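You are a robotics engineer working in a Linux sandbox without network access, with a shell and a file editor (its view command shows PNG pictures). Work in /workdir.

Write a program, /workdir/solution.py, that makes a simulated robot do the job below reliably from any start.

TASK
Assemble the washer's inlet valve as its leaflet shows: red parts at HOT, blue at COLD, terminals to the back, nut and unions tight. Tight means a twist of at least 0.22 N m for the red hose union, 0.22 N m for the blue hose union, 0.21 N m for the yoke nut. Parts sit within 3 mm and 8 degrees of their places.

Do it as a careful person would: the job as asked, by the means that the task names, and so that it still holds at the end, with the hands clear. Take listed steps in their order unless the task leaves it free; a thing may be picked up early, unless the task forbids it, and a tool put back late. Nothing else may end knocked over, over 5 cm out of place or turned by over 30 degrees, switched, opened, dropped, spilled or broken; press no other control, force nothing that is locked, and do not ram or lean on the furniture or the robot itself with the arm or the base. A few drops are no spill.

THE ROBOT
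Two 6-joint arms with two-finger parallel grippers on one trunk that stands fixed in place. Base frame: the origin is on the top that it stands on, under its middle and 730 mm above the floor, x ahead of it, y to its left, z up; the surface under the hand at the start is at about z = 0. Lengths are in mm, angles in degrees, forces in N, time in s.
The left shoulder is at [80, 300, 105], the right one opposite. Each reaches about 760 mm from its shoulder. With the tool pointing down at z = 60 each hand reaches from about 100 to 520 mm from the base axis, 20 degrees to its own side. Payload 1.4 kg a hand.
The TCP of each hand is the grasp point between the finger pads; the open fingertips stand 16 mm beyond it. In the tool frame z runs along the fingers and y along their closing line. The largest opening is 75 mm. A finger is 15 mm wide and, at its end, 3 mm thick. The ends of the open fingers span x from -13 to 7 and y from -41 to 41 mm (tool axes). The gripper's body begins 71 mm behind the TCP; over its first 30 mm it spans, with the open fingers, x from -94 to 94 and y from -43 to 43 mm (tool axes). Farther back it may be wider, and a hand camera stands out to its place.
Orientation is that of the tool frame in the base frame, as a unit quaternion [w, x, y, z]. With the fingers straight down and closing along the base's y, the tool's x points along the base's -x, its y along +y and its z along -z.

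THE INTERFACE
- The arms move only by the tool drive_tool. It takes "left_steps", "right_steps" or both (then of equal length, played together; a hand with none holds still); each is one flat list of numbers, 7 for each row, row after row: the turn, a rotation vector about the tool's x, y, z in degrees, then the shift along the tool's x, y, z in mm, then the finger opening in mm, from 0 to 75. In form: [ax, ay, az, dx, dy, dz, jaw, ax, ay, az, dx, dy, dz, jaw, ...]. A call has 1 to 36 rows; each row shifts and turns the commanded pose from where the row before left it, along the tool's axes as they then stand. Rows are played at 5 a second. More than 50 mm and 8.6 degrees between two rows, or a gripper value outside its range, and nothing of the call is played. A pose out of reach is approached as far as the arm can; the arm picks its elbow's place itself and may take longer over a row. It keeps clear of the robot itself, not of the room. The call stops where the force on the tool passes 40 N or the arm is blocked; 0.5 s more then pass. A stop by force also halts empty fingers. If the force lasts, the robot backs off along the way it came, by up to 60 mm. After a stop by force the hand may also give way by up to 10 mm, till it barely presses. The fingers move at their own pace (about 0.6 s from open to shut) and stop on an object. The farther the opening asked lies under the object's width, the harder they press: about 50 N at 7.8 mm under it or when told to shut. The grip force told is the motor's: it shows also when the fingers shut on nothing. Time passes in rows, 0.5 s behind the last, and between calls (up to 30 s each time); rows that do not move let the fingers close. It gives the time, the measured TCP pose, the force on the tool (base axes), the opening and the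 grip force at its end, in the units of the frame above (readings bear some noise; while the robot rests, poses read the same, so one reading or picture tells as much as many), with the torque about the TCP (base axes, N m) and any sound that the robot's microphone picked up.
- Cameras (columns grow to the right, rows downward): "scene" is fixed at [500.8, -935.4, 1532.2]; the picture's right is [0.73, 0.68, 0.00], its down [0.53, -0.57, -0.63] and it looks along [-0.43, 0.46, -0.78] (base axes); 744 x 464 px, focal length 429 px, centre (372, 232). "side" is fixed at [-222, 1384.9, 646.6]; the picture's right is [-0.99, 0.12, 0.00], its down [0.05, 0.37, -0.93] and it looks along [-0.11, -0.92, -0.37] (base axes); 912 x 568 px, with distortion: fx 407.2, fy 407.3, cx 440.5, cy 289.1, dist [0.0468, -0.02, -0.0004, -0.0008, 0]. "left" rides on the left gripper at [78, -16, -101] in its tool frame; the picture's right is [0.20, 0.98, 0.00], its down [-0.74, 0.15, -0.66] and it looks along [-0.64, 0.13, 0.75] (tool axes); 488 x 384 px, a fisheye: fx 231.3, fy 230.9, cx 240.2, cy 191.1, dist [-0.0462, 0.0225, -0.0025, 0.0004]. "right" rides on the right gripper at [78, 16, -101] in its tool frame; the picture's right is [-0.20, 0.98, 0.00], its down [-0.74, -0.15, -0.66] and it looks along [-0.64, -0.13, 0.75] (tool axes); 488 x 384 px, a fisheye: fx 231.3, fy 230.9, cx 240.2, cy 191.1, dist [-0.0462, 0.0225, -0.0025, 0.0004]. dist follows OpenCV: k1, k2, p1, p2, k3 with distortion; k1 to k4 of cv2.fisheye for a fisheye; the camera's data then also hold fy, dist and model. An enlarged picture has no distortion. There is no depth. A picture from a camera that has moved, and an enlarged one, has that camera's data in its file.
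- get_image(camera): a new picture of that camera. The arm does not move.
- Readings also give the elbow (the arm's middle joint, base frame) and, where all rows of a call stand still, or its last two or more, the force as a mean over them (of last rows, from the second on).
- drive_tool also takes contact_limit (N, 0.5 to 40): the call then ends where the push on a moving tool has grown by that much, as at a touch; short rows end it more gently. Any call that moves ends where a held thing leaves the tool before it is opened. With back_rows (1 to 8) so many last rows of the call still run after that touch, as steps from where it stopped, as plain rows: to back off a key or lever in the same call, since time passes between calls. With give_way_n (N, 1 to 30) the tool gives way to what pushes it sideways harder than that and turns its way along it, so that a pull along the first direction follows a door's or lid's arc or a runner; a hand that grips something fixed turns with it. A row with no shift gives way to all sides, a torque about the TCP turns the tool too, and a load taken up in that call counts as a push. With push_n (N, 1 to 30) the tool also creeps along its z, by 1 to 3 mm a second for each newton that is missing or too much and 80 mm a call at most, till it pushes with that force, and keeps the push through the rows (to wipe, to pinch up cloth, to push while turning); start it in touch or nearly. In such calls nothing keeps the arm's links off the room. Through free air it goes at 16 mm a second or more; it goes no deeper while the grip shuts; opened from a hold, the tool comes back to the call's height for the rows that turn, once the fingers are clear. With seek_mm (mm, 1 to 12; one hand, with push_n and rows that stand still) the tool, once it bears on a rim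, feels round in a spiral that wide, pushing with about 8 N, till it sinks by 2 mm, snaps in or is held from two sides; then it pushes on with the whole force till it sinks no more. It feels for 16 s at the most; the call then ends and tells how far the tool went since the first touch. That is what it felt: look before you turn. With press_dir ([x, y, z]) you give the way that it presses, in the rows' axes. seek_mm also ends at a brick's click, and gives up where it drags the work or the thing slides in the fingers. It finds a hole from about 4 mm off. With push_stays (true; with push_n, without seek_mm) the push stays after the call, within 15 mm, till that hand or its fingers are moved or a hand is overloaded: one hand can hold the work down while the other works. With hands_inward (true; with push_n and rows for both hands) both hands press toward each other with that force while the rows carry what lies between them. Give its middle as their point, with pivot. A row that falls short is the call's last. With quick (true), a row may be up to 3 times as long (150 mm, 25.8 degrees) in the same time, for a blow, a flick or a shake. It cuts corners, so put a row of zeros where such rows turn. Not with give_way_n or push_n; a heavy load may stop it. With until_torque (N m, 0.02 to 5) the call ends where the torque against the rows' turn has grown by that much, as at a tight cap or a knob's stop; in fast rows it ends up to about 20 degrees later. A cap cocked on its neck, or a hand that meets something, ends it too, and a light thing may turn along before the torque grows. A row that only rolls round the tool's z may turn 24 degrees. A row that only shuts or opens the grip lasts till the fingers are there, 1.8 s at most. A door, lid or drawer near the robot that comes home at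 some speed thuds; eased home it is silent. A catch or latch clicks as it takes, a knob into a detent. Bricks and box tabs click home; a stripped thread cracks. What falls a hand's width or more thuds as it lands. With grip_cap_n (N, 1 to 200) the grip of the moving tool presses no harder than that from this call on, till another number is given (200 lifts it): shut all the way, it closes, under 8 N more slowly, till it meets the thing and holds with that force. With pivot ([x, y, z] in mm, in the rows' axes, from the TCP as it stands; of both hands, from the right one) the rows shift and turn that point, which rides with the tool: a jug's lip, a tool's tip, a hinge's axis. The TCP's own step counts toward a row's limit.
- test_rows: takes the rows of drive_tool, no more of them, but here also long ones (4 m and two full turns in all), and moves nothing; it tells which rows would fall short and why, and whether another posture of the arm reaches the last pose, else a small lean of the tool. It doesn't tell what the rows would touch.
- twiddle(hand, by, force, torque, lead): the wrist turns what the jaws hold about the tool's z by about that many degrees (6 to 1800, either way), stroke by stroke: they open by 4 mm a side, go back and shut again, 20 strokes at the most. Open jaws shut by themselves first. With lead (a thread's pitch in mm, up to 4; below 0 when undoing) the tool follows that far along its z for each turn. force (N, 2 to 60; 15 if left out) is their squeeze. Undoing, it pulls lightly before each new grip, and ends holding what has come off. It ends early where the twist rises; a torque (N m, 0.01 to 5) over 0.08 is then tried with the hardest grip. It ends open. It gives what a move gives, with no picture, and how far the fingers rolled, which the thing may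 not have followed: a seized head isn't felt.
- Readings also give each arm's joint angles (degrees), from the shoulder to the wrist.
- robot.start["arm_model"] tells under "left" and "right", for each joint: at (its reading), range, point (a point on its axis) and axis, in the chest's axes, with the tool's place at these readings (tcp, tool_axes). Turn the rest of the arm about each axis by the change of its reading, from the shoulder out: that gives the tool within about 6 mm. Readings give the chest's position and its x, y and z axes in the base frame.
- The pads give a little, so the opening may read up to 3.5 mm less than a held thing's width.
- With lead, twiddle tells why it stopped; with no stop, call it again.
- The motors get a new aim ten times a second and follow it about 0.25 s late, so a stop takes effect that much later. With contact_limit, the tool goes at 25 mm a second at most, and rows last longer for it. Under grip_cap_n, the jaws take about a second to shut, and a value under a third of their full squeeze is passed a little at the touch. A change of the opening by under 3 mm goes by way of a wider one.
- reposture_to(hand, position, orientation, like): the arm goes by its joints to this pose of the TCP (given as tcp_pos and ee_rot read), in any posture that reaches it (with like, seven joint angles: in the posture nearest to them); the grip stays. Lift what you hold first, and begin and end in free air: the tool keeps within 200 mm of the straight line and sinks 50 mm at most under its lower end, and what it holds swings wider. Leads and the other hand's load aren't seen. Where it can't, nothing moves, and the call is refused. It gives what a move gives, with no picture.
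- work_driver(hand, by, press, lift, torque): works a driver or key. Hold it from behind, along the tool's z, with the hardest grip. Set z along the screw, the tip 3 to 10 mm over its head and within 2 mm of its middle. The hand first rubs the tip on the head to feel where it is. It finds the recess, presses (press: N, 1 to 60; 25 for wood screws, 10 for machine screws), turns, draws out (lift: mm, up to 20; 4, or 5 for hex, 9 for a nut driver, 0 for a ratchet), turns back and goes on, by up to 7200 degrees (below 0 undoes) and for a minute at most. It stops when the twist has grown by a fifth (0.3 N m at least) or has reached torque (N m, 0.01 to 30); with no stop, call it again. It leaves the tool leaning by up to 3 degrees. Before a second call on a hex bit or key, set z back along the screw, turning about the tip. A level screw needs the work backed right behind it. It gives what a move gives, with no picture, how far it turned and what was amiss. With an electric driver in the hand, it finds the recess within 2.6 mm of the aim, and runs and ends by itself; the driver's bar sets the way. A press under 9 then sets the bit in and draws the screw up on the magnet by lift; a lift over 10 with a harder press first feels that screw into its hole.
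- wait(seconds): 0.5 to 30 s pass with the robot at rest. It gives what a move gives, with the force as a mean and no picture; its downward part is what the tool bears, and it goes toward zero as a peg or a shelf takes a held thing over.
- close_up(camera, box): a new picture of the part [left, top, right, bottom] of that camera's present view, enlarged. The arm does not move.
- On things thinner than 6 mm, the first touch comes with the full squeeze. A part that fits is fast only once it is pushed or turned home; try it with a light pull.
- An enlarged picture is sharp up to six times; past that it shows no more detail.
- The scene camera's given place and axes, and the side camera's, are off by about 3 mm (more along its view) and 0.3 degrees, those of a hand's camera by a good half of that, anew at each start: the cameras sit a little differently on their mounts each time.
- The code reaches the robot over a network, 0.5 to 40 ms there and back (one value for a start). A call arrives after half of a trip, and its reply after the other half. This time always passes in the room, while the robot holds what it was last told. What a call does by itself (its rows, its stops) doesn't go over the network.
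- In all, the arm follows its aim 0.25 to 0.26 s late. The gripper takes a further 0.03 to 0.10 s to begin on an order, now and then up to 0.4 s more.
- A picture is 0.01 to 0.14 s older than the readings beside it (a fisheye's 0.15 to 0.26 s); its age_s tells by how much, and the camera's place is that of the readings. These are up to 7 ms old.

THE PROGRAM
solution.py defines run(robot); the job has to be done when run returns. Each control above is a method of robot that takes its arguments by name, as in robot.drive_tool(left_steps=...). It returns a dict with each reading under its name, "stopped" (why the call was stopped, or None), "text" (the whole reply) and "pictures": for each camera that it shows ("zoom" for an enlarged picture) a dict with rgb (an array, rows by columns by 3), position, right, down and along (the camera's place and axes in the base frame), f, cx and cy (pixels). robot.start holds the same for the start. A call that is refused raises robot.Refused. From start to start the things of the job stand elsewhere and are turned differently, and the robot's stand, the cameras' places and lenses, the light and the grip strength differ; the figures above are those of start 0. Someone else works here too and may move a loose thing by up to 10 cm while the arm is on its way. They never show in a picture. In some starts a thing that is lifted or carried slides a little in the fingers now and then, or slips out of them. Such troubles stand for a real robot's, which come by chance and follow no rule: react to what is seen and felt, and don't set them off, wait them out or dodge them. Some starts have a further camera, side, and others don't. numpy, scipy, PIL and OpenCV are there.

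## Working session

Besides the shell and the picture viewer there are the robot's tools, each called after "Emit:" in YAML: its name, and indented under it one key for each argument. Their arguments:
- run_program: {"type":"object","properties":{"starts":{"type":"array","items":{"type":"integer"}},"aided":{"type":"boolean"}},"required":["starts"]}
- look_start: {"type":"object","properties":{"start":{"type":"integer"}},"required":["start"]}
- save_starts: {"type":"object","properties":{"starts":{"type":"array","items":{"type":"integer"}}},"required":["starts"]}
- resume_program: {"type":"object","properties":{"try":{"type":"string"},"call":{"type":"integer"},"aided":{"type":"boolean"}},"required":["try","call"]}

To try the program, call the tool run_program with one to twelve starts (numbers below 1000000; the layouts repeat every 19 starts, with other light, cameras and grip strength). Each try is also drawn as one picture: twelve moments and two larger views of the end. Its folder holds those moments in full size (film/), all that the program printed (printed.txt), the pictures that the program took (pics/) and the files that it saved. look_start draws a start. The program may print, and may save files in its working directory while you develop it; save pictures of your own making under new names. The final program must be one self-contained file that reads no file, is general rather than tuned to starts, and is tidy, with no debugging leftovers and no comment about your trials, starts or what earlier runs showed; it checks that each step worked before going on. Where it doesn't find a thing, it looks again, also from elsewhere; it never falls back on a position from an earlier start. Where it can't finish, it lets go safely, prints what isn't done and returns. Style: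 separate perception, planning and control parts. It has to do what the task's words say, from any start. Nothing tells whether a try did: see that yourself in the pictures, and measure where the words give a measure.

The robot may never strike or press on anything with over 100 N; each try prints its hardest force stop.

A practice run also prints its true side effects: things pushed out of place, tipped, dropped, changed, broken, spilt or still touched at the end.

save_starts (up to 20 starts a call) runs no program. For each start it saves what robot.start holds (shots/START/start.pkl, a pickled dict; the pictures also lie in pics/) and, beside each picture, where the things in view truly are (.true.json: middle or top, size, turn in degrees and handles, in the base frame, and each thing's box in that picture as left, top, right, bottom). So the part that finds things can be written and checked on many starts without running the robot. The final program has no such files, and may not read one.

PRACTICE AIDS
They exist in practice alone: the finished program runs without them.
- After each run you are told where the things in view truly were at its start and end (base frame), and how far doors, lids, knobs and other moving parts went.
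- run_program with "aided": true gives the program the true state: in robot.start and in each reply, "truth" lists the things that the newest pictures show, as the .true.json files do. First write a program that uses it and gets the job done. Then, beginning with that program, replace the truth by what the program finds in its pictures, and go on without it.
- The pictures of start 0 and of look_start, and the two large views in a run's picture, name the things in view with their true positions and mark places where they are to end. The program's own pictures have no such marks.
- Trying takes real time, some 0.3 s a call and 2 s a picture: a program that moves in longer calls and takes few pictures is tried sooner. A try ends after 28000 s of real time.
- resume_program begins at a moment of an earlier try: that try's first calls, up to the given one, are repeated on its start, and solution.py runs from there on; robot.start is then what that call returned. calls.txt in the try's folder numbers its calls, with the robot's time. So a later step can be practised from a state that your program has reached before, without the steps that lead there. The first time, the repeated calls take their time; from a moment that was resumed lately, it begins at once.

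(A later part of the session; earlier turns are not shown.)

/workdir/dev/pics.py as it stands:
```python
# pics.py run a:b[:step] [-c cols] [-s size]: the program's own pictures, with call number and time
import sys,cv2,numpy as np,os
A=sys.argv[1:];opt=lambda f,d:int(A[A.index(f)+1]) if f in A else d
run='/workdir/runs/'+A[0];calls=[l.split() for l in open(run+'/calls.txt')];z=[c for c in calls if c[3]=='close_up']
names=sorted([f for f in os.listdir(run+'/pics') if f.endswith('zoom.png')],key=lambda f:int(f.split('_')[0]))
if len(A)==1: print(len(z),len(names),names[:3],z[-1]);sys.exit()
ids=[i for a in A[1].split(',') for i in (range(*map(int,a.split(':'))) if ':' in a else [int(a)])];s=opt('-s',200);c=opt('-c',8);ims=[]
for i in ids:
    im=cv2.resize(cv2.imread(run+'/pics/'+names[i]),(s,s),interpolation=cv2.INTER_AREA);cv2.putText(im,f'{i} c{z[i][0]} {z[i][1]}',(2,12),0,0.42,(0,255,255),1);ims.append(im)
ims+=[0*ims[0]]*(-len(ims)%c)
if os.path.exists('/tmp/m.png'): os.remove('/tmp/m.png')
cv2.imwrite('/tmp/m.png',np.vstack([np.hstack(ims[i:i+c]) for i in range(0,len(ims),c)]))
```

Emit:
run_program:
  starts: [381,382,385,386,389,391,393,387,394,395,383,396]

```text
start 381: the program ran to its end; ended at 1469 s after 930 calls; force stops 0; side effects: none; picture: runs/044_start381/film.png
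truly, at the start (base frame, mm): diaphragm middle [287.0, 49.0, 20.0], turned -128.0 degrees; plunger middle [293.0, 351.0, 26.0], turned -92.0 degrees; plunger guide middle [536.0, 514.0, 35.0], turned -179.0 degrees; red coil middle [566.0, -268.0, 23.0], turned 170.0 degrees; strainer middle [450.0, 397.0, 28.0], turned -19.0 degrees; hose washer middle [289.0, 310.0, 22.0], turned -90.0 degrees; diaphragm middle [465.0, -274.0, 20.0], turned -36.0 degrees; plunger guide middle [328.0, -236.0, 35.0], turned 107.0 degrees; blue coil middle [359.0, 333.0, 29.0], turned -117.0 degrees; strainer middle [204.0, -113.0, 16.0], turned -177.0 degrees; hose washer middle [289.0, -70.0, 22.0], turned -90.0 degrees; coil yoke middle [279.0, 195.0, 22.0], turned -90.0 degrees; red hose union middle [389.0, -214.0, 35.0], turned 124.0 degrees; blue hose union middle [312.0, 432.0, 35.0], turned -26.0 degrees; yoke nut middle [215.0, 38.0, 21.0], turned -76.0 degrees; valve body middle [422.0, 120.0, 60.0], turned -90.0 degrees
truly, at the end (base frame, mm): diaphragm middle [450.0, 159.0, 48.0], turned -11.0 degrees; plunger middle [451.0, 160.0, 62.0], turned -115.0 degrees; plunger guide middle [451.0, 159.0, 71.0], turned 134.0 degrees; red coil middle [459.0, 159.0, 69.0], turned -91.0 degrees; strainer middle [390.0, 165.0, 64.0], turned -65.0 degrees; hose washer middle [390.0, 165.0, 72.0], turned -122.0 degrees; diaphragm middle [449.0, 79.0, 48.0], turned 15.0 degrees; plunger guide middle [450.0, 79.0, 71.0], turned 180.0 degrees; blue coil middle [458.0, 78.0, 69.0], turned -91.0 degrees; strainer middle [390.0, 75.0, 64.0], turned -136.0 degrees; hose washer middle [390.0, 75.0, 72.0], turned -69.0 degrees; coil yoke middle [450.0, 119.0, 88.0], turned 89.0 degrees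; red hose union middle [390.0, 165.0, 82.0], turned -168.0 degrees; blue hose union middle [389.0, 75.0, 82.0], turned -20.0 degrees; yoke nut middle [450.0, 120.0, 99.0], turned -58.0 degrees; dryer ball middle [282.0, -511.0, 26.0], turned -176.0 degrees
diaphragm at HOT: the grip failed
hose union at HOT: it is not where it was
The valve is assembled.

start 382: the program ran to its end; ended at 1424 s after 919 calls; force stops 0; side effects: none; picture: runs/044_start382/film.png
truly, at the start (base frame, mm): diaphragm middle [501.0, 227.0, 20.0], turned -56.0 degrees; plunger middle [441.0, 174.0, 26.0], turned 0.0 degrees; plunger guide middle [222.0, 223.0, 35.0], turned -136.0 degrees; red coil middle [185.0, 11.0, 17.0], turned -123.0 degrees; strainer middle [250.0, 349.0, 28.0], turned -170.0 degrees; hose washer middle [289.0, 210.0, 22.0], turned -90.0 degrees; diaphragm middle [377.0, -372.0, 20.0], turned -69.0 degrees; plunger middle [519.0, -195.0, 26.0], turned 110.0 degrees; plunger guide middle [294.0, -359.0, 35.0], turned -114.0 degrees; blue coil middle [469.0, 357.0, 29.0], turned -80.0 degrees; strainer middle [271.0, -122.0, 28.0], turned -62.0 degrees; hose washer middle [289.0, -170.0, 22.0], turned -90.0 degrees; coil yoke middle [279.0, 95.0, 22.0], turned -90.0 degrees; red hose union middle [235.0, -236.0, 35.0], turned -109.0 degrees; blue hose union middle [311.0, 264.0, 35.0], turned 127.0 degrees; yoke nut middle [204.0, -130.0, 13.0], turned 58.0 degrees
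truly, at the end (base frame, mm): diaphragm middle [452.0, 59.0, 48.0], turned 145.0 degrees; plunger middle [452.0, 59.0, 62.0], turned 1.0 degrees; plunger guide middle [452.0, 59.0, 71.0], turned -167.0 degrees; red coil middle [460.0, 59.0, 69.0], turned -89.0 degrees; strainer middle [392.0, 64.0, 64.0], turned 113.0 degrees; hose washer middle [392.0, 64.0, 72.0], turned -115.0 degrees; diaphragm middle [452.0, -21.0, 48.0], turned 7.0 degrees; plunger middle [452.0, -21.0, 62.0], turned 111.0 degrees; plunger guide middle [452.0, -21.0, 71.0], turned -127.0 degrees; blue coil middle [460.0, -22.0, 69.0], turned -91.0 degrees; strainer middle [392.0, -26.0, 64.0], turned -63.0 degrees; coil yoke middle [452.0, 18.0, 88.0], turned -90.0 degrees; red hose union middle [391.0, 64.0, 82.0], turned -34.0 degrees; blue hose union middle [391.0, -26.0, 82.0], turned 105.0 degrees; yoke nut middle [451.0, 19.0, 99.0], turned 101.0 degrees; dryer ball middle [282.0, -611.0, 26.0], turned -176.0 degrees
The valve is assembled.

start 385: the program ran to its end; ended at 1368 s after 900 calls; force stops 0; side effects: none; picture: runs/044_start385/film.png
truly, at the start (base frame, mm): diaphragm middle [172.0, 203.0, 20.0], turned 45.0 degrees; plunger middle [312.0, 455.0, 26.0], turned 177.0 degrees; plunger guide middle [295.0, 287.0, 35.0], turned -127.0 degrees; red coil middle [521.0, -253.0, 17.0], turned 119.0 degrees; strainer middle [481.0, 439.0, 28.0], turned -52.0 degrees; hose washer middle [239.0, 260.0, 22.0], turned -90.0 degrees; diaphragm middle [141.0, -66.0, 8.0], turned -53.0 degrees; plunger middle [409.0, -207.0, 26.0], turned -38.0 degrees; plunger guide middle [396.0, -265.0, 35.0], turned -112.0 degrees; blue coil middle [262.0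, 408.0, 29.0], turned -84.0 degrees; strainer middle [173.0, 100.0, 28.0], turned -62.0 degrees; coil yoke middle [229.0, 145.0, 22.0], turned -90.0 degrees; red hose union middle [192.0, -209.0, 35.0], turned -175.0 degrees; blue hose union middle [341.0, 395.0, 35.0], turned -61.0 degrees; yoke nut middle [244.0, 30.0, 21.0], turned -151.0 degrees; valve body middle [372.0, 70.0, 60.0], turned -90.0 degrees
truly, at the end (base frame, mm): plunger middle [400.0, 110.0, 62.0], turned 133.0 degrees; plunger guide middle [400.0, 110.0, 71.0], turned -158.0 degrees; red coil middle [408.0, 110.0, 69.0], turned -91.0 degrees; strainer middle [340.0, 115.0, 64.0], turned -96.0 degrees; hose washer middle [340.0, 115.0, 72.0], turned -40.0 degrees; diaphragm middle [399.0, 29.0, 48.0], turned -44.0 degrees; plunger guide middle [398.0, 29.0, 71.0], turned -49.0 degrees; blue coil middle [406.0, 30.0, 69.0], turned -89.0 degrees; strainer middle [339.0, 25.0, 64.0], turned -48.0 degrees; coil yoke middle [399.0, 69.0, 88.0], turned -92.0 degrees; red hose union middle [339.0, 115.0, 82.0], turned -87.0 degrees; blue hose union middle [339.0, 25.0, 82.0], turned -70.0 degrees; yoke nut middle [399.0, 70.0, 99.0], turned -176.0 degrees; dryer ball middle [232.0, -561.0, 26.0], turned -176.0 degrees; dryer ball middle [310.0, -602.0, 26.0], turned -35.0 degrees; dryer ball middle [237.0, -647.0, 26.0], turned 137.0 degrees
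yoke nut: stopped in row 1 (left hand): the held thing left the tool; the commanded pose is now the measured one
The valve is assembled.

start 386: the program ran to its end; ended at 1441 s after 935 calls; force stops 0; side effects: none; picture: runs/044_start386/film.png
truly, at the start (base frame, mm): diaphragm middle [205.0, 246.0, 14.0], turned 64.0 degrees; plunger middle [441.0, 331.0, 26.0], turned 127.0 degrees; plunger guide middle [451.0, 261.0, 35.0], turned -179.0 degrees; red coil middle [247.0, -336.0, 29.0], turned 169.0 degrees; strainer middle [350.0, 174.0, 28.0], turned 21.0 degrees; hose washer middle [289.0, 110.0, 22.0], turned -90.0 degrees; diaphragm middle [377.0, -310.0, 20.0], turned -88.0 degrees; plunger middle [236.0, -214.0, 26.0], turned -145.0 degrees; plunger guide middle [577.0, -337.0, 23.0], turned 26.0 degrees; blue coil middle [559.0, 250.0, 26.0], turned 63.0 degrees; strainer middle [218.0, -143.0, 28.0], turned 98.0 degrees; hose washer middle [289.0, -270.0, 22.0], turned -90.0 degrees; coil yoke middle [279.0, -5.0, 22.0], turned -90.0 degrees; red hose union middle [351.0, -399.0, 35.0], turned 172.0 degrees; blue hose union middle [192.0, 128.0, 23.0], turned -130.0 degrees; yoke nut middle [277.0, -185.0, 21.0], turned 91.0 degrees
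truly, at the end (base frame, mm): plunger middle [451.0, -40.0, 62.0], turned 94.0 degrees; plunger guide middle [451.0, -39.0, 71.0], turned 126.0 degrees; red coil middle [458.0, -39.0, 69.0], turned -93.0 degrees; strainer middle [390.0, -35.0, 64.0], turned 1.0 degrees; hose washer middle [390.0, -35.0, 72.0], turned -79.0 degrees; diaphragm middle [450.0, -120.0, 48.0], turned -78.0 degrees; plunger guide middle [450.0, -120.0, 71.0], turned -11.0 degrees; blue coil middle [457.0, -120.0, 69.0], turned -92.0 degrees; strainer middle [390.0, -125.0, 64.0], turned 100.0 degrees; coil yoke middle [450.0, -80.0, 88.0], turned -91.0 degrees; red hose union middle [390.0, -35.0, 82.0], turned -135.0 degrees; blue hose union middle [390.0, -125.0, 82.0], turned 173.0 degrees; yoke nut middle [450.0, -80.0, 99.0], turned -5.0 degrees; dryer ball middle [282.0, -711.0, 26.0], turned -176.0 degrees; inlet valve board middle [379.0, -80.0, 12.0], turned -90.0 degrees; valve body middle [423.0, -80.0, 60.0], turned -90.0 degrees
coil at COLD: it does not sit in its place
The valve is assembled.

start 389: the program ran to its end; ended at 1970 s after 1266 calls; force stops 0; side effects: none; picture: runs/044_start389/film.png
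truly, at the start (base frame, mm): diaphragm middle [438.0, 274.0, 20.0], turned 12.0 degrees; plunger middle [428.0, 183.0, 26.0], turned -5.0 degrees; plunger guide middle [595.0, 300.0, 13.0], turned 113.0 degrees; red coil middle [191.0, 44.0, 23.0], turned 127.0 degrees; strainer middle [400.0, 164.0, 28.0], turned -169.0 degrees; hose washer middle [289.0, 210.0, 22.0], turned -90.0 degrees; diaphragm middle [335.0, -205.0, 20.0], turned -84.0 degrees; plunger middle [249.0, -300.0, 26.0], turned -118.0 degrees; plunger guide middle [572.0, -228.0, 23.0], turned 137.0 degrees; blue coil middle [253.0, 366.0, 29.0], turned -91.0 degrees; strainer middle [428.0, -306.0, 28.0], turned 144.0 degrees; hose washer middle [289.0, -170.0, 22.0], turned -90.0 degrees; coil yoke middle [279.0, 95.0, 22.0], turned -90.0 degrees; red hose union middle [355.0, -338.0, 35.0], turned 10.0 degrees; blue hose union middle [194.0, 233.0, 28.0], turned -42.0 degrees; yoke nut middle [198.0, -106.0, 9.0], turned 121.0 degrees
truly, at the end (base frame, mm): diaphragm middle [451.0, 61.0, 48.0], turned -168.0 degrees; plunger middle [451.0, 60.0, 62.0], turned -43.0 degrees; plunger guide middle [451.0, 61.0, 71.0], turned -170.0 degrees; red coil middle [460.0, 60.0, 69.0], turned -93.0 degrees; strainer middle [391.0, 65.0, 64.0], turned -169.0 degrees; hose washer middle [390.0, 66.0, 72.0], turned -94.0 degrees; diaphragm middle [450.0, -20.0, 48.0], turned 144.0 degrees; plunger guide middle [451.0, -19.0, 71.0], turned 104.0 degrees; blue coil middle [458.0, -20.0, 69.0], turned -92.0 degrees; strainer middle [390.0, -24.0, 64.0], turned -174.0 degrees; coil yoke middle [451.0, 21.0, 88.0], turned -91.0 degrees; red hose union middle [390.0, 66.0, 82.0], turned 70.0 degrees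; blue hose union middle [390.0, -24.0, 82.0], turned -122.0 degrees; yoke nut middle [450.0, 21.0, 99.0], turned -107.0 degrees; dryer ball middle [282.0, -611.0, 26.0], turned -176.0 degrees; dryer ball middle [360.0, -652.0, 26.0], turned -35.0 degrees
diaphragm at HOT: it is not where it was
plunger guide at COLD: it does not go in
coil at HOT: it does not sit in its place
coil at COLD: it is not in the hand as it should be
coil at COLD: it slipped out of the fingers
The valve is assembled.

start 391: the program ran to its end; ended at 1463 s after 921 calls; force stops 0; side effects: none; picture: runs/044_start391/film.png
truly, at the start (base frame, mm): diaphragm middle [566.0, 356.0, 11.0], turned 37.0 degrees; plunger middle [239.0, 364.0, 26.0], turned 73.0 degrees; plunger guide middle [344.0, 293.0, 35.0], turned -94.0 degrees; red coil middle [341.0, -330.0, 29.0], turned 46.0 degrees; strainer middle [506.0, 191.0, 28.0], turned -23.0 degrees; hose washer middle [289.0, 210.0, 22.0], turned -90.0 degrees; diaphragm middle [232.0, -331.0, 20.0], turned 23.0 degrees; plunger middle [229.0, -194.0, 26.0], turned 119.0 degrees; plunger guide middle [528.0, -231.0, 35.0], turned 144.0 degrees; blue coil middle [415.0, 197.0, 29.0], turned -95.0 degrees; strainer middle [396.0, -157.0, 28.0], turned 73.0 degrees; hose washer middle [289.0, -170.0, 22.0], turned -90.0 degrees; coil yoke middle [279.0, 95.0, 22.0], turned -90.0 degrees; red hose union middle [441.0, -260.0, 35.0], turned -111.0 degrees; blue hose union middle [365.0, 384.0, 35.0], turned -150.0 degrees; yoke nut middle [287.0, -4.0, 21.0], turned -78.0 degrees
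truly, at the end (base frame, mm): diaphragm middle [451.0, 59.0, 48.0], turned 4.0 degrees; plunger middle [450.0, 59.0, 62.0], turned -15.0 degrees; plunger guide middle [451.0, 59.0, 71.0], turned -95.0 degrees; red coil middle [459.0, 58.0, 69.0], turned -91.0 degrees; strainer middle [390.0, 65.0, 64.0], turned -41.0 degrees; hose washer middle [390.0, 64.0, 72.0], turned -120.0 degrees; diaphragm middle [450.0, -21.0, 48.0], turned -130.0 degrees; plunger middle [450.0, -20.0, 62.0], turned 147.0 degrees; plunger guide middle [451.0, -21.0, 71.0], turned 160.0 degrees; blue coil middle [459.0, -21.0, 69.0], turned -90.0 degrees; strainer middle [390.0, -25.0, 64.0], turned 90.0 degrees; hose washer middle [390.0, -25.0, 72.0], turned -63.0 degrees; coil yoke middle [451.0, 19.0, 88.0], turned -91.0 degrees; red hose union middle [390.0, 64.0, 82.0], turned -13.0 degrees; blue hose union middle [390.0, -26.0, 82.0], turned -158.0 degrees; yoke nut middle [450.0, 19.0, 99.0], turned -122.0 degrees
coil at COLD: it does not sit in its place
The valve is assembled.

start 393: the program ran to its end; ended at 1550 s after 1008 calls; force stops 0; side effects: none; picture: runs/044_start393/film.png
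truly, at the start (base frame, mm): diaphragm middle [506.0, 321.0, 20.0], turned 96.0 degrees; plunger guide middle [246.0, 267.0, 35.0], turned -129.0 degrees; red coil middle [568.0, -382.0, 23.0], turned 31.0 degrees; strainer middle [501.0, 220.0, 28.0], turned 111.0 degrees; hose washer middle [289.0, 110.0, 22.0], turned -90.0 degrees; diaphragm middle [387.0, -248.0, 20.0], turned 165.0 degrees; plunger middle [356.0, -339.0, 26.0], turned -52.0 degrees; plunger guide middle [300.0, -223.0, 35.0], turned 175.0 degrees; blue coil middle [390.0, 299.0, 29.0], turned -52.0 degrees; strainer middle [459.0, -438.0, 28.0], turned 124.0 degrees; hose washer middle [289.0, -270.0, 22.0], turned -90.0 degrees; coil yoke middle [279.0, -5.0, 22.0], turned -90.0 degrees; red hose union middle [363.0, -443.0, 35.0], turned -112.0 degrees; blue hose union middle [220.0, 176.0, 35.0], turned -18.0 degrees; yoke nut middle [204.0, -234.0, 13.0], turned -91.0 degrees; valve body middle [422.0, -80.0, 60.0], turned -90.0 degrees
truly, at the end (base frame, mm): diaphragm middle [451.0, -39.0, 48.0], turned 30.0 degrees; plunger guide middle [451.0, -39.0, 71.0], turned -106.0 degrees; red coil middle [458.0, -40.0, 69.0], turned -92.0 degrees; strainer middle [391.0, -35.0, 64.0], turned 68.0 degrees; hose washer middle [390.0, -35.0, 72.0], turned -68.0 degrees; plunger guide middle [450.0, -120.0, 71.0], turned 179.0 degrees; blue coil middle [457.0, -120.0, 69.0], turned -91.0 degrees; coil yoke middle [451.0, -79.0, 88.0], turned -90.0 degrees; red hose union middle [390.0, -35.0, 82.0], turned -12.0 degrees; blue hose union middle [390.0, -125.0, 82.0], turned -29.0 degrees; yoke nut middle [450.0, -80.0, 99.0], turned -54.0 degrees; dryer ball middle [282.0, -711.0, 26.0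], turned -176.0 degrees; inlet valve board middle [380.0, -80.0, 12.0], turned -90.0 degrees; valve body middle [423.0, -80.0, 60.0], turned -90.0 degrees; dryer ball middle [360.0, -752.0, 26.0], turned -35.0 degrees; dryer ball middle [287.0, -797.0, 26.0], turned 137.0 degrees
The valve is assembled.

start 387: the program ran to its end; ended at 1565 s after 1006 calls; force stops 0; side effects: none; picture: runs/044_start387/film.png
truly, at the start (base frame, mm): diaphragm middle [492.0, 388.0, 20.0], turned 32.0 degrees; plunger middle [335.0, 374.0, 26.0], turned 54.0 degrees; plunger guide middle [169.0, 201.0, 13.0], turned -103.0 degrees; red coil middle [511.0, -341.0, 29.0], turned -62.0 degrees; strainer middle [561.0, 256.0, 16.0], turned 17.0 degrees; hose washer middle [289.0, 210.0, 22.0], turned -90.0 degrees; diaphragm middle [386.0, -134.0, 20.0], turned 7.0 degrees; plunger middle [257.0, -195.0, 26.0], turned -179.0 degrees; plunger guide middle [435.0, -370.0, 35.0], turned 57.0 degrees; blue coil middle [297.0, -62.0, 29.0], turned -9.0 degrees; strainer middle [241.0, -129.0, 28.0], turned -145.0 degrees; hose washer middle [289.0, -170.0, 22.0], turned -90.0 degrees; coil yoke middle [279.0, 95.0, 22.0], turned -90.0 degrees; red hose union middle [339.0, -273.0, 35.0], turned -12.0 degrees; blue hose union middle [134.0, 347.0, 15.0], turned -48.0 degrees; yoke nut middle [193.0, -73.0, 9.0], turned -111.0 degrees
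truly, at the end (base frame, mm): diaphragm middle [451.0, 59.0, 48.0], turned -91.0 degrees; plunger middle [451.0, 59.0, 62.0], turned 28.0 degrees; plunger guide middle [452.0, 59.0, 71.0], turned 141.0 degrees; red coil middle [460.0, 59.0, 69.0], turned -92.0 degrees; strainer middle [391.0, 65.0, 64.0], turned -12.0 degrees; hose washer middle [390.0, 65.0, 72.0], turned -121.0 degrees; diaphragm middle [451.0, -20.0, 48.0], turned 10.0 degrees; plunger guide middle [451.0, -21.0, 71.0], turned 88.0 degrees; blue coil middle [458.0, -21.0, 69.0], turned -93.0 degrees; coil yoke middle [451.0, 19.0, 88.0], turned -91.0 degrees; red hose union middle [391.0, 65.0, 82.0], turned 37.0 degrees; blue hose union middle [391.0, -25.0, 82.0], turned 118.0 degrees; yoke nut middle [451.0, 20.0, 99.0], turned -138.0 degrees; dryer ball middle [282.0, -611.0, 26.0], turned -176.0 degrees; dryer ball middle [360.0, -652.0, 26.0], turned -35.0 degrees; dryer ball middle [287.0, -697.0, 26.0], turned 137.0 degrees
diaphragm at HOT: it is not where it was
The valve is assembled.

start 394: the program ran to its end; ended at 1384 s after 888 calls; force stops 0; side effects: none; picture: runs/044_start394/film.png
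truly, at the start (base frame, mm): diaphragm middle [236.0, 370.0, 20.0], turned -2.0 degrees; plunger middle [247.0, 284.0, 26.0], turned -22.0 degrees; plunger guide middle [565.0, 341.0, 23.0], turned -62.0 degrees; red coil middle [219.0, 11.0, 29.0], turned 85.0 degrees; strainer middle [473.0, 268.0, 28.0], turned 42.0 degrees; hose washer middle [289.0, 260.0, 22.0], turned -90.0 degrees; diaphragm middle [275.0, -27.0, 20.0], turned 94.0 degrees; plunger middle [402.0, -256.0, 26.0], turned 66.0 degrees; plunger guide middle [515.0, -214.0, 35.0], turned 77.0 degrees; blue coil middle [365.0, 407.0, 29.0], turned 54.0 degrees; strainer middle [498.0, -334.0, 28.0], turned 171.0 degrees; hose washer middle [289.0, -120.0, 22.0], turned -90.0 degrees; coil yoke middle [279.0, 145.0, 22.0], turned -90.0 degrees; red hose union middle [298.0, -175.0, 35.0], turned 39.0 degrees; blue hose union middle [193.0, 279.0, 28.0], turned -17.0 degrees; yoke nut middle [221.0, -74.0, 21.0], turned 85.0 degrees
truly, at the end (base frame, mm): diaphragm middle [450.0, 109.0, 48.0], turned -48.0 degrees; plunger middle [450.0, 109.0, 62.0], turned -84.0 degrees; plunger guide middle [451.0, 108.0, 71.0], turned -48.0 degrees; red coil middle [459.0, 107.0, 69.0], turned -91.0 degrees; strainer middle [390.0, 114.0, 64.0], turned 14.0 degrees; hose washer middle [391.0, 114.0, 72.0], turned -138.0 degrees; diaphragm middle [450.0, 29.0, 48.0], turned 81.0 degrees; plunger guide middle [450.0, 29.0, 71.0], turned 108.0 degrees; blue coil middle [458.0, 29.0, 69.0], turned -91.0 degrees; hose washer middle [390.0, 24.0, 72.0], turned -31.0 degrees; coil yoke middle [451.0, 68.0, 88.0], turned -91.0 degrees; red hose union middle [390.0, 114.0, 82.0], turned 120.0 degrees; blue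 hose union middle [390.0, 24.0, 82.0], turned -170.0 degrees; yoke nut middle [450.0, 69.0, 99.0], turned 123.0 degrees; dryer ball middle [282.0, -561.0, 26.0], turned -176.0 degrees; dryer ball middle [360.0, -602.0, 26.0], turned -35.0 degrees
The valve is assembled.

start 395: the program ran to its end; ended at 2660 s after 2910 calls; force stops 0; side effects: none; picture: runs/044_start395/film.png
truly, at the start (base frame, mm): diaphragm middle [204.0, 126.0, 14.0], turned -97.0 degrees; plunger middle [460.0, 434.0, 26.0], turned 77.0 degrees; plunger guide middle [591.0, 304.0, 13.0], turned -81.0 degrees; red coil middle [406.0, -179.0, 29.0], turned 161.0 degrees; strainer middle [176.0, 324.0, 8.0], turned -90.0 degrees; hose washer middle [289.0, 210.0, 22.0], turned -90.0 degrees; diaphragm middle [352.0, -265.0, 20.0], turned -79.0 degrees; plunger middle [349.0, -162.0, 26.0], turned -98.0 degrees; plunger guide middle [241.0, -110.0, 35.0], turned -25.0 degrees; blue coil middle [480.0, 181.0, 29.0], turned 17.0 degrees; strainer middle [306.0, -205.0, 28.0], turned 101.0 degrees; hose washer middle [289.0, -170.0, 22.0], turned -90.0 degrees; coil yoke middle [279.0, 95.0, 22.0], turned -90.0 degrees; red hose union middle [225.0, -253.0, 35.0], turned 45.0 degrees; blue hose union middle [195.0, 262.0, 28.0], turned -163.0 degrees; yoke nut middle [300.0, -17.0, 21.0], turned -81.0 degrees
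truly, at the end (base frame, mm): diaphragm middle [204.0, 126.0, 14.0], turned -97.0 degrees; plunger middle [460.0, 434.0, 26.0], turned 77.0 degrees; plunger guide middle [591.0, 304.0, 13.0], turned -81.0 degrees; red coil middle [406.0, -179.0, 29.0], turned 161.0 degrees; strainer middle [176.0, 324.0, 8.0], turned -90.0 degrees; hose washer middle [289.0, 210.0, 22.0], turned -90.0 degrees; diaphragm middle [450.0, 60.0, 48.0], turned -44.0 degrees; plunger middle [349.0, -162.0, 26.0], turned -98.0 degrees; plunger guide middle [241.0, -110.0, 35.0], turned -25.0 degrees; blue coil middle [480.0, 181.0, 29.0], turned 17.0 degrees; strainer middle [306.0, -205.0, 28.0], turned 101.0 degrees; hose washer middle [289.0, -170.0, 22.0], turned -90.0 degrees; coil yoke middle [279.0, 95.0, 22.0], turned -90.0 degrees; red hose union middle [225.0, -253.0, 35.0], turned 45.0 degrees; blue hose union middle [195.0, 262.0, 28.0], turned -163.0 degrees; yoke nut middle [300.0, -17.0, 21.0], turned -81.0 degrees
diaphragm at COLD: it is not where it was
diaphragm at COLD: it is not where it was
diaphragm at COLD: it is not where it was
diaphragm at COLD: the part is not to be found
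diaphragm at COLD: the part is not to be found
diaphragm at COLD: the part is not to be found
diaphragm at COLD: it is not where it was
diaphragm at COLD: the part is not to be found
Not done: diaphragm at COLD, plunger at HOT, plunger at COLD, plunger guide at HOT, plunger guide at COLD, coil at HOT, coil at COLD, yoke, yoke nut, strainer at HOT, strainer at COLD, washer at HOT, washer at COLD, hose union at HOT, hose union at COLD

start 383: the program ran to its end; ended at 1789 s after 1155 calls; force stops 0; side effects: none; picture: runs/044_start383/film.png
truly, at the start (base frame, mm): diaphragm middle [520.0, 190.0, 20.0], turned -179.0 degrees; plunger middle [333.0, 254.0, 26.0], turned -38.0 degrees; plunger guide middle [175.0, 30.0, 13.0], turned -116.0 degrees; red coil middle [348.0, -261.0, 29.0], turned -90.0 degrees; strainer middle [497.0, 270.0, 28.0], turned 7.0 degrees; hose washer middle [289.0, 110.0, 22.0], turned -90.0 degrees; diaphragm middle [479.0, -476.0, 20.0], turned -22.0 degrees; plunger middle [399.0, -427.0, 26.0], turned 53.0 degrees; plunger guide middle [566.0, -380.0, 23.0], turned -11.0 degrees; blue coil middle [188.0, 213.0, 22.0], turned -157.0 degrees; strainer middle [292.0, -390.0, 28.0], turned -73.0 degrees; hose washer middle [289.0, -270.0, 22.0], turned -90.0 degrees; coil yoke middle [279.0, -5.0, 22.0], turned -90.0 degrees; red hose union middle [263.0, -447.0, 35.0], turned 141.0 degrees; blue hose union middle [195.0, 126.0, 28.0], turned 56.0 degrees; yoke nut middle [239.0, -137.0, 21.0], turned 177.0 degrees
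truly, at the end (base frame, mm): diaphragm middle [450.0, -40.0, 48.0], turned 132.0 degrees; plunger middle [450.0, -40.0, 62.0], turned -82.0 degrees; plunger guide middle [450.0, -40.0, 71.0], turned -168.0 degrees; red coil middle [459.0, -40.0, 69.0], turned -91.0 degrees; strainer middle [389.0, -35.0, 64.0], turned -41.0 degrees; hose washer middle [390.0, -35.0, 72.0], turned -96.0 degrees; diaphragm middle [450.0, -120.0, 48.0], turned 38.0 degrees; plunger guide middle [450.0, -120.0, 71.0], turned 32.0 degrees; blue coil middle [457.0, -120.0, 69.0], turned -92.0 degrees; coil yoke middle [450.0, -80.0, 88.0], turned -91.0 degrees; red hose union middle [390.0, -35.0, 82.0], turned -51.0 degrees; blue hose union middle [389.0, -125.0, 82.0], turned -4.0 degrees; yoke nut middle [449.0, -80.0, 99.0], turned 58.0 degrees; dryer ball middle [282.0, -711.0, 26.0], turned -176.0 degrees; inlet valve board middle [379.0, -80.0, 12.0], turned -90.0 degrees; valve body middle [422.0, -80.0, 60.0], turned -90.0 degrees
diaphragm at COLD: the grip failed
plunger guide at HOT: the grip failed
plunger guide at HOT: the grip failed
plunger guide at COLD: it is not where it was
strainer at COLD: it does not sit in its place
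washer at COLD: it does not go in
The valve is assembled.

start 396: the program ran to its end; ended at 1424 s after 901 calls; force stops 0; side effects: none; picture: runs/044_start396/film.png
truly, at the start (base frame, mm): diaphragm middle [541.0, 274.0, 20.0], turned -13.0 degrees; plunger guide middle [355.0, 234.0, 35.0], turned -105.0 degrees; red coil middle [323.0, -331.0, 29.0], turned -102.0 degrees; strainer middle [364.0, 380.0, 28.0], turned -74.0 degrees; hose washer middle [289.0, 210.0, 22.0], turned -90.0 degrees; diaphragm middle [578.0, -312.0, 8.0], turned 34.0 degrees; plunger middle [539.0, -212.0, 26.0], turned -101.0 degrees; plunger guide middle [497.0, -182.0, 35.0], turned -92.0 degrees; blue coil middle [184.0, 152.0, 17.0], turned 169.0 degrees; strainer middle [332.0, -216.0, 28.0], turned 112.0 degrees; hose washer middle [289.0, -170.0, 22.0], turned -90.0 degrees; coil yoke middle [279.0, 95.0, 22.0], turned -90.0 degrees; red hose union middle [272.0, -220.0, 35.0], turned -168.0 degrees; blue hose union middle [248.0, 364.0, 35.0], turned 126.0 degrees; yoke nut middle [307.0, -60.0, 21.0], turned -54.0 degrees; valve body middle [422.0, 20.0, 60.0], turned -90.0 degrees
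truly, at the end (base frame, mm): diaphragm middle [451.0, 59.0, 48.0], turned -73.0 degrees; plunger guide middle [451.0, 59.0, 71.0], turned -88.0 degrees; red coil middle [459.0, 58.0, 69.0], turned -91.0 degrees; strainer middle [391.0, 64.0, 64.0], turned -117.0 degrees; hose washer middle [390.0, 64.0, 72.0], turned -119.0 degrees; diaphragm middle [450.0, -21.0, 48.0], turned 110.0 degrees; plunger middle [450.0, -21.0, 62.0], turned -98.0 degrees; plunger guide middle [451.0, -21.0, 71.0], turned -92.0 degrees; blue coil middle [459.0, -22.0, 69.0], turned -91.0 degrees; strainer middle [390.0, -26.0, 64.0], turned 142.0 degrees; coil yoke middle [451.0, 18.0, 88.0], turned -91.0 degrees; red hose union middle [390.0, 64.0, 82.0], turned -93.0 degrees; blue hose union middle [390.0, -26.0, 82.0], turned 49.0 degrees; yoke nut middle [450.0, 19.0, 99.0], turned -143.0 degrees; dryer ball middle [282.0, -611.0, 26.0], turned -176.0 degrees; dryer ball middle [360.0, -652.0, 26.0], turned -35.0 degrees
diaphragm at COLD: it is not where it was
The valve is assembled.
```

```bash
cd /workdir; cp solution.py old/final_044.py; ls runs/044_start395 | head; python3 dev/pics.py 044_start395; head -150 runs/044_start395/calls.txt | cut -c1-200
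```

```text
calls.txt
film
film.png
pics
printed.txt
solution.py
2476 2476 ['002_zoom.png', '004_zoom.png', '007_zoom.png'] ['2909', '2655.1', 's', 'close_up']
1 3.0 s drive_tool
2 3.0 s close_up
3 4.8 s drive_tool
4 4.8 s close_up
5 7.0 s drive_tool
6 7.0 s close_up
7 9.1 s drive_tool
8 9.1 s close_up
9 11.3 s drive_tool
10 11.3 s close_up
11 13.3 s drive_tool
12 13.3 s close_up
13 17.7 s drive_tool
14 17.7 s close_up
15 19.5 s drive_tool
16 19.5 s close_up
17 23.8 s drive_tool
18 26.8 s drive_tool
19 26.8 s close_up
20 28.8 s drive_tool
21 28.8 s close_up
22 30.9 s drive_tool
23 30.9 s close_up
24 33.1 s drive_tool
25 33.1 s close_up
26 35.1 s drive_tool
27 35.1 s close_up
28 38.9 s drive_tool
29 38.9 s close_up
30 41.2 s drive_tool
31 41.2 s close_up
32 43.1 s drive_tool
33 43.1 s close_up
34 47.7 s drive_tool
35 48.5 s drive_tool
36 51.0 s drive_tool
37 51.0 s close_up
38 53.8 s drive_tool
39 54.6 s drive_tool
40 57.3 s drive_tool
41 57.3 s close_up
42 60.1 s drive_tool
43 63.4 s drive_tool
44 63.4 s close_up
45 63.7 s close_up
46 73.1 s close_up
47 77.5 s close_up
48 79.1 s close_up
49 83.5 s close_up
50 83.8 s close_up
51 87.7 s close_up
52 89.0 s close_up
53 96.7 s close_up
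54 97.0 s close_up
55 100.9 s close_up
56 101.3 s close_up
57 101.6 s close_up
58 101.9 s close_up
59 108.7 s drive_tool
60 108.7 s close_up
61 109.0 s close_up
62 109.4 s close_up
63 112.3 s close_up
64 115.0 s close_up
65 118.9 s drive_tool
66 118.9 s close_up
67 119.2 s close_up
68 119.6 s close_up
69 119.9 s close_up
70 123.0 s drive_tool
71 123.0 s close_up
72 123.4 s close_up
73 123.8 s close_up
74 124.9 s close_up
75 130.3 s drive_tool
76 130.4 s close_up
77 135.6 s drive_tool
78 135.6 s close_up
79 135.9 s close_up
80 136.2 s close_up
81 136.5 s close_up
82 142.0 s drive_tool
83 142.1 s close_up
84 145.8 s drive_tool
85 145.9 s close_up
86 146.2 s close_up
87 147.4 s close_up
88 148.7 s close_up
89 154.7 s drive_tool
90 157.4 s drive_tool
91 157.5 s close_up
92 157.7 s close_up
93 157.9 s close_up
94 158.3 s close_up
95 159.1 s close_up
96 160.3 s close_up
97 161.5 s close_up
98 162.3 s close_up
99 162.7 s close_up
100 162.8 s close_up
101 163.3 s close_up
102 164.0 s close_up
103 164.3 s close_up
104 164.5 s close_up
105 164.8 s close_up
106 167.3 s drive_tool
107 167.3 s close_up
108 167.6 s close_up
109 167.8 s close_up
110 171.8 s drive_tool
111 171.8 s close_up
112 172.1 s close_up
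113 172.5 s close_up
114 173.2 s close_up
115 177.1 s drive_tool
116 177.2 s close_up
117 177.5 s close_up
118 177.9 s close_up
119 178.3 s close_up
120 178.7 s close_up
121 178.9 s close_up
122 178.9 s close_up
123 179.2 s close_up
124 181.8 s drive_tool
125 181.8 s close_up
126 182.1 s close_up
127 182.4 s close_up
128 185.9 s drive_tool
129 186.7 s drive_tool
130 191.2 s drive_tool
131 191.2 s close_up
132 192.6 s drive_tool
133 193.5 s drive_tool
134 195.2 s drive_tool
135 195.2 s close_up
136 196.7 s drive_tool
137 198.8 s drive_tool
138 199.9 s drive_tool
139 199.9 s close_up
140 205.3 s drive_tool
141 205.5 s close_up
142 205.6 s close_up
143 206.7 s drive_tool
144 207.6 s drive_tool
145 208.5 s drive_tool
146 209.9 s drive_tool
147 211.4 s drive_tool
148 211.4 s close_up
149 211.5 s close_up
150 213.4 s drive_tool
```

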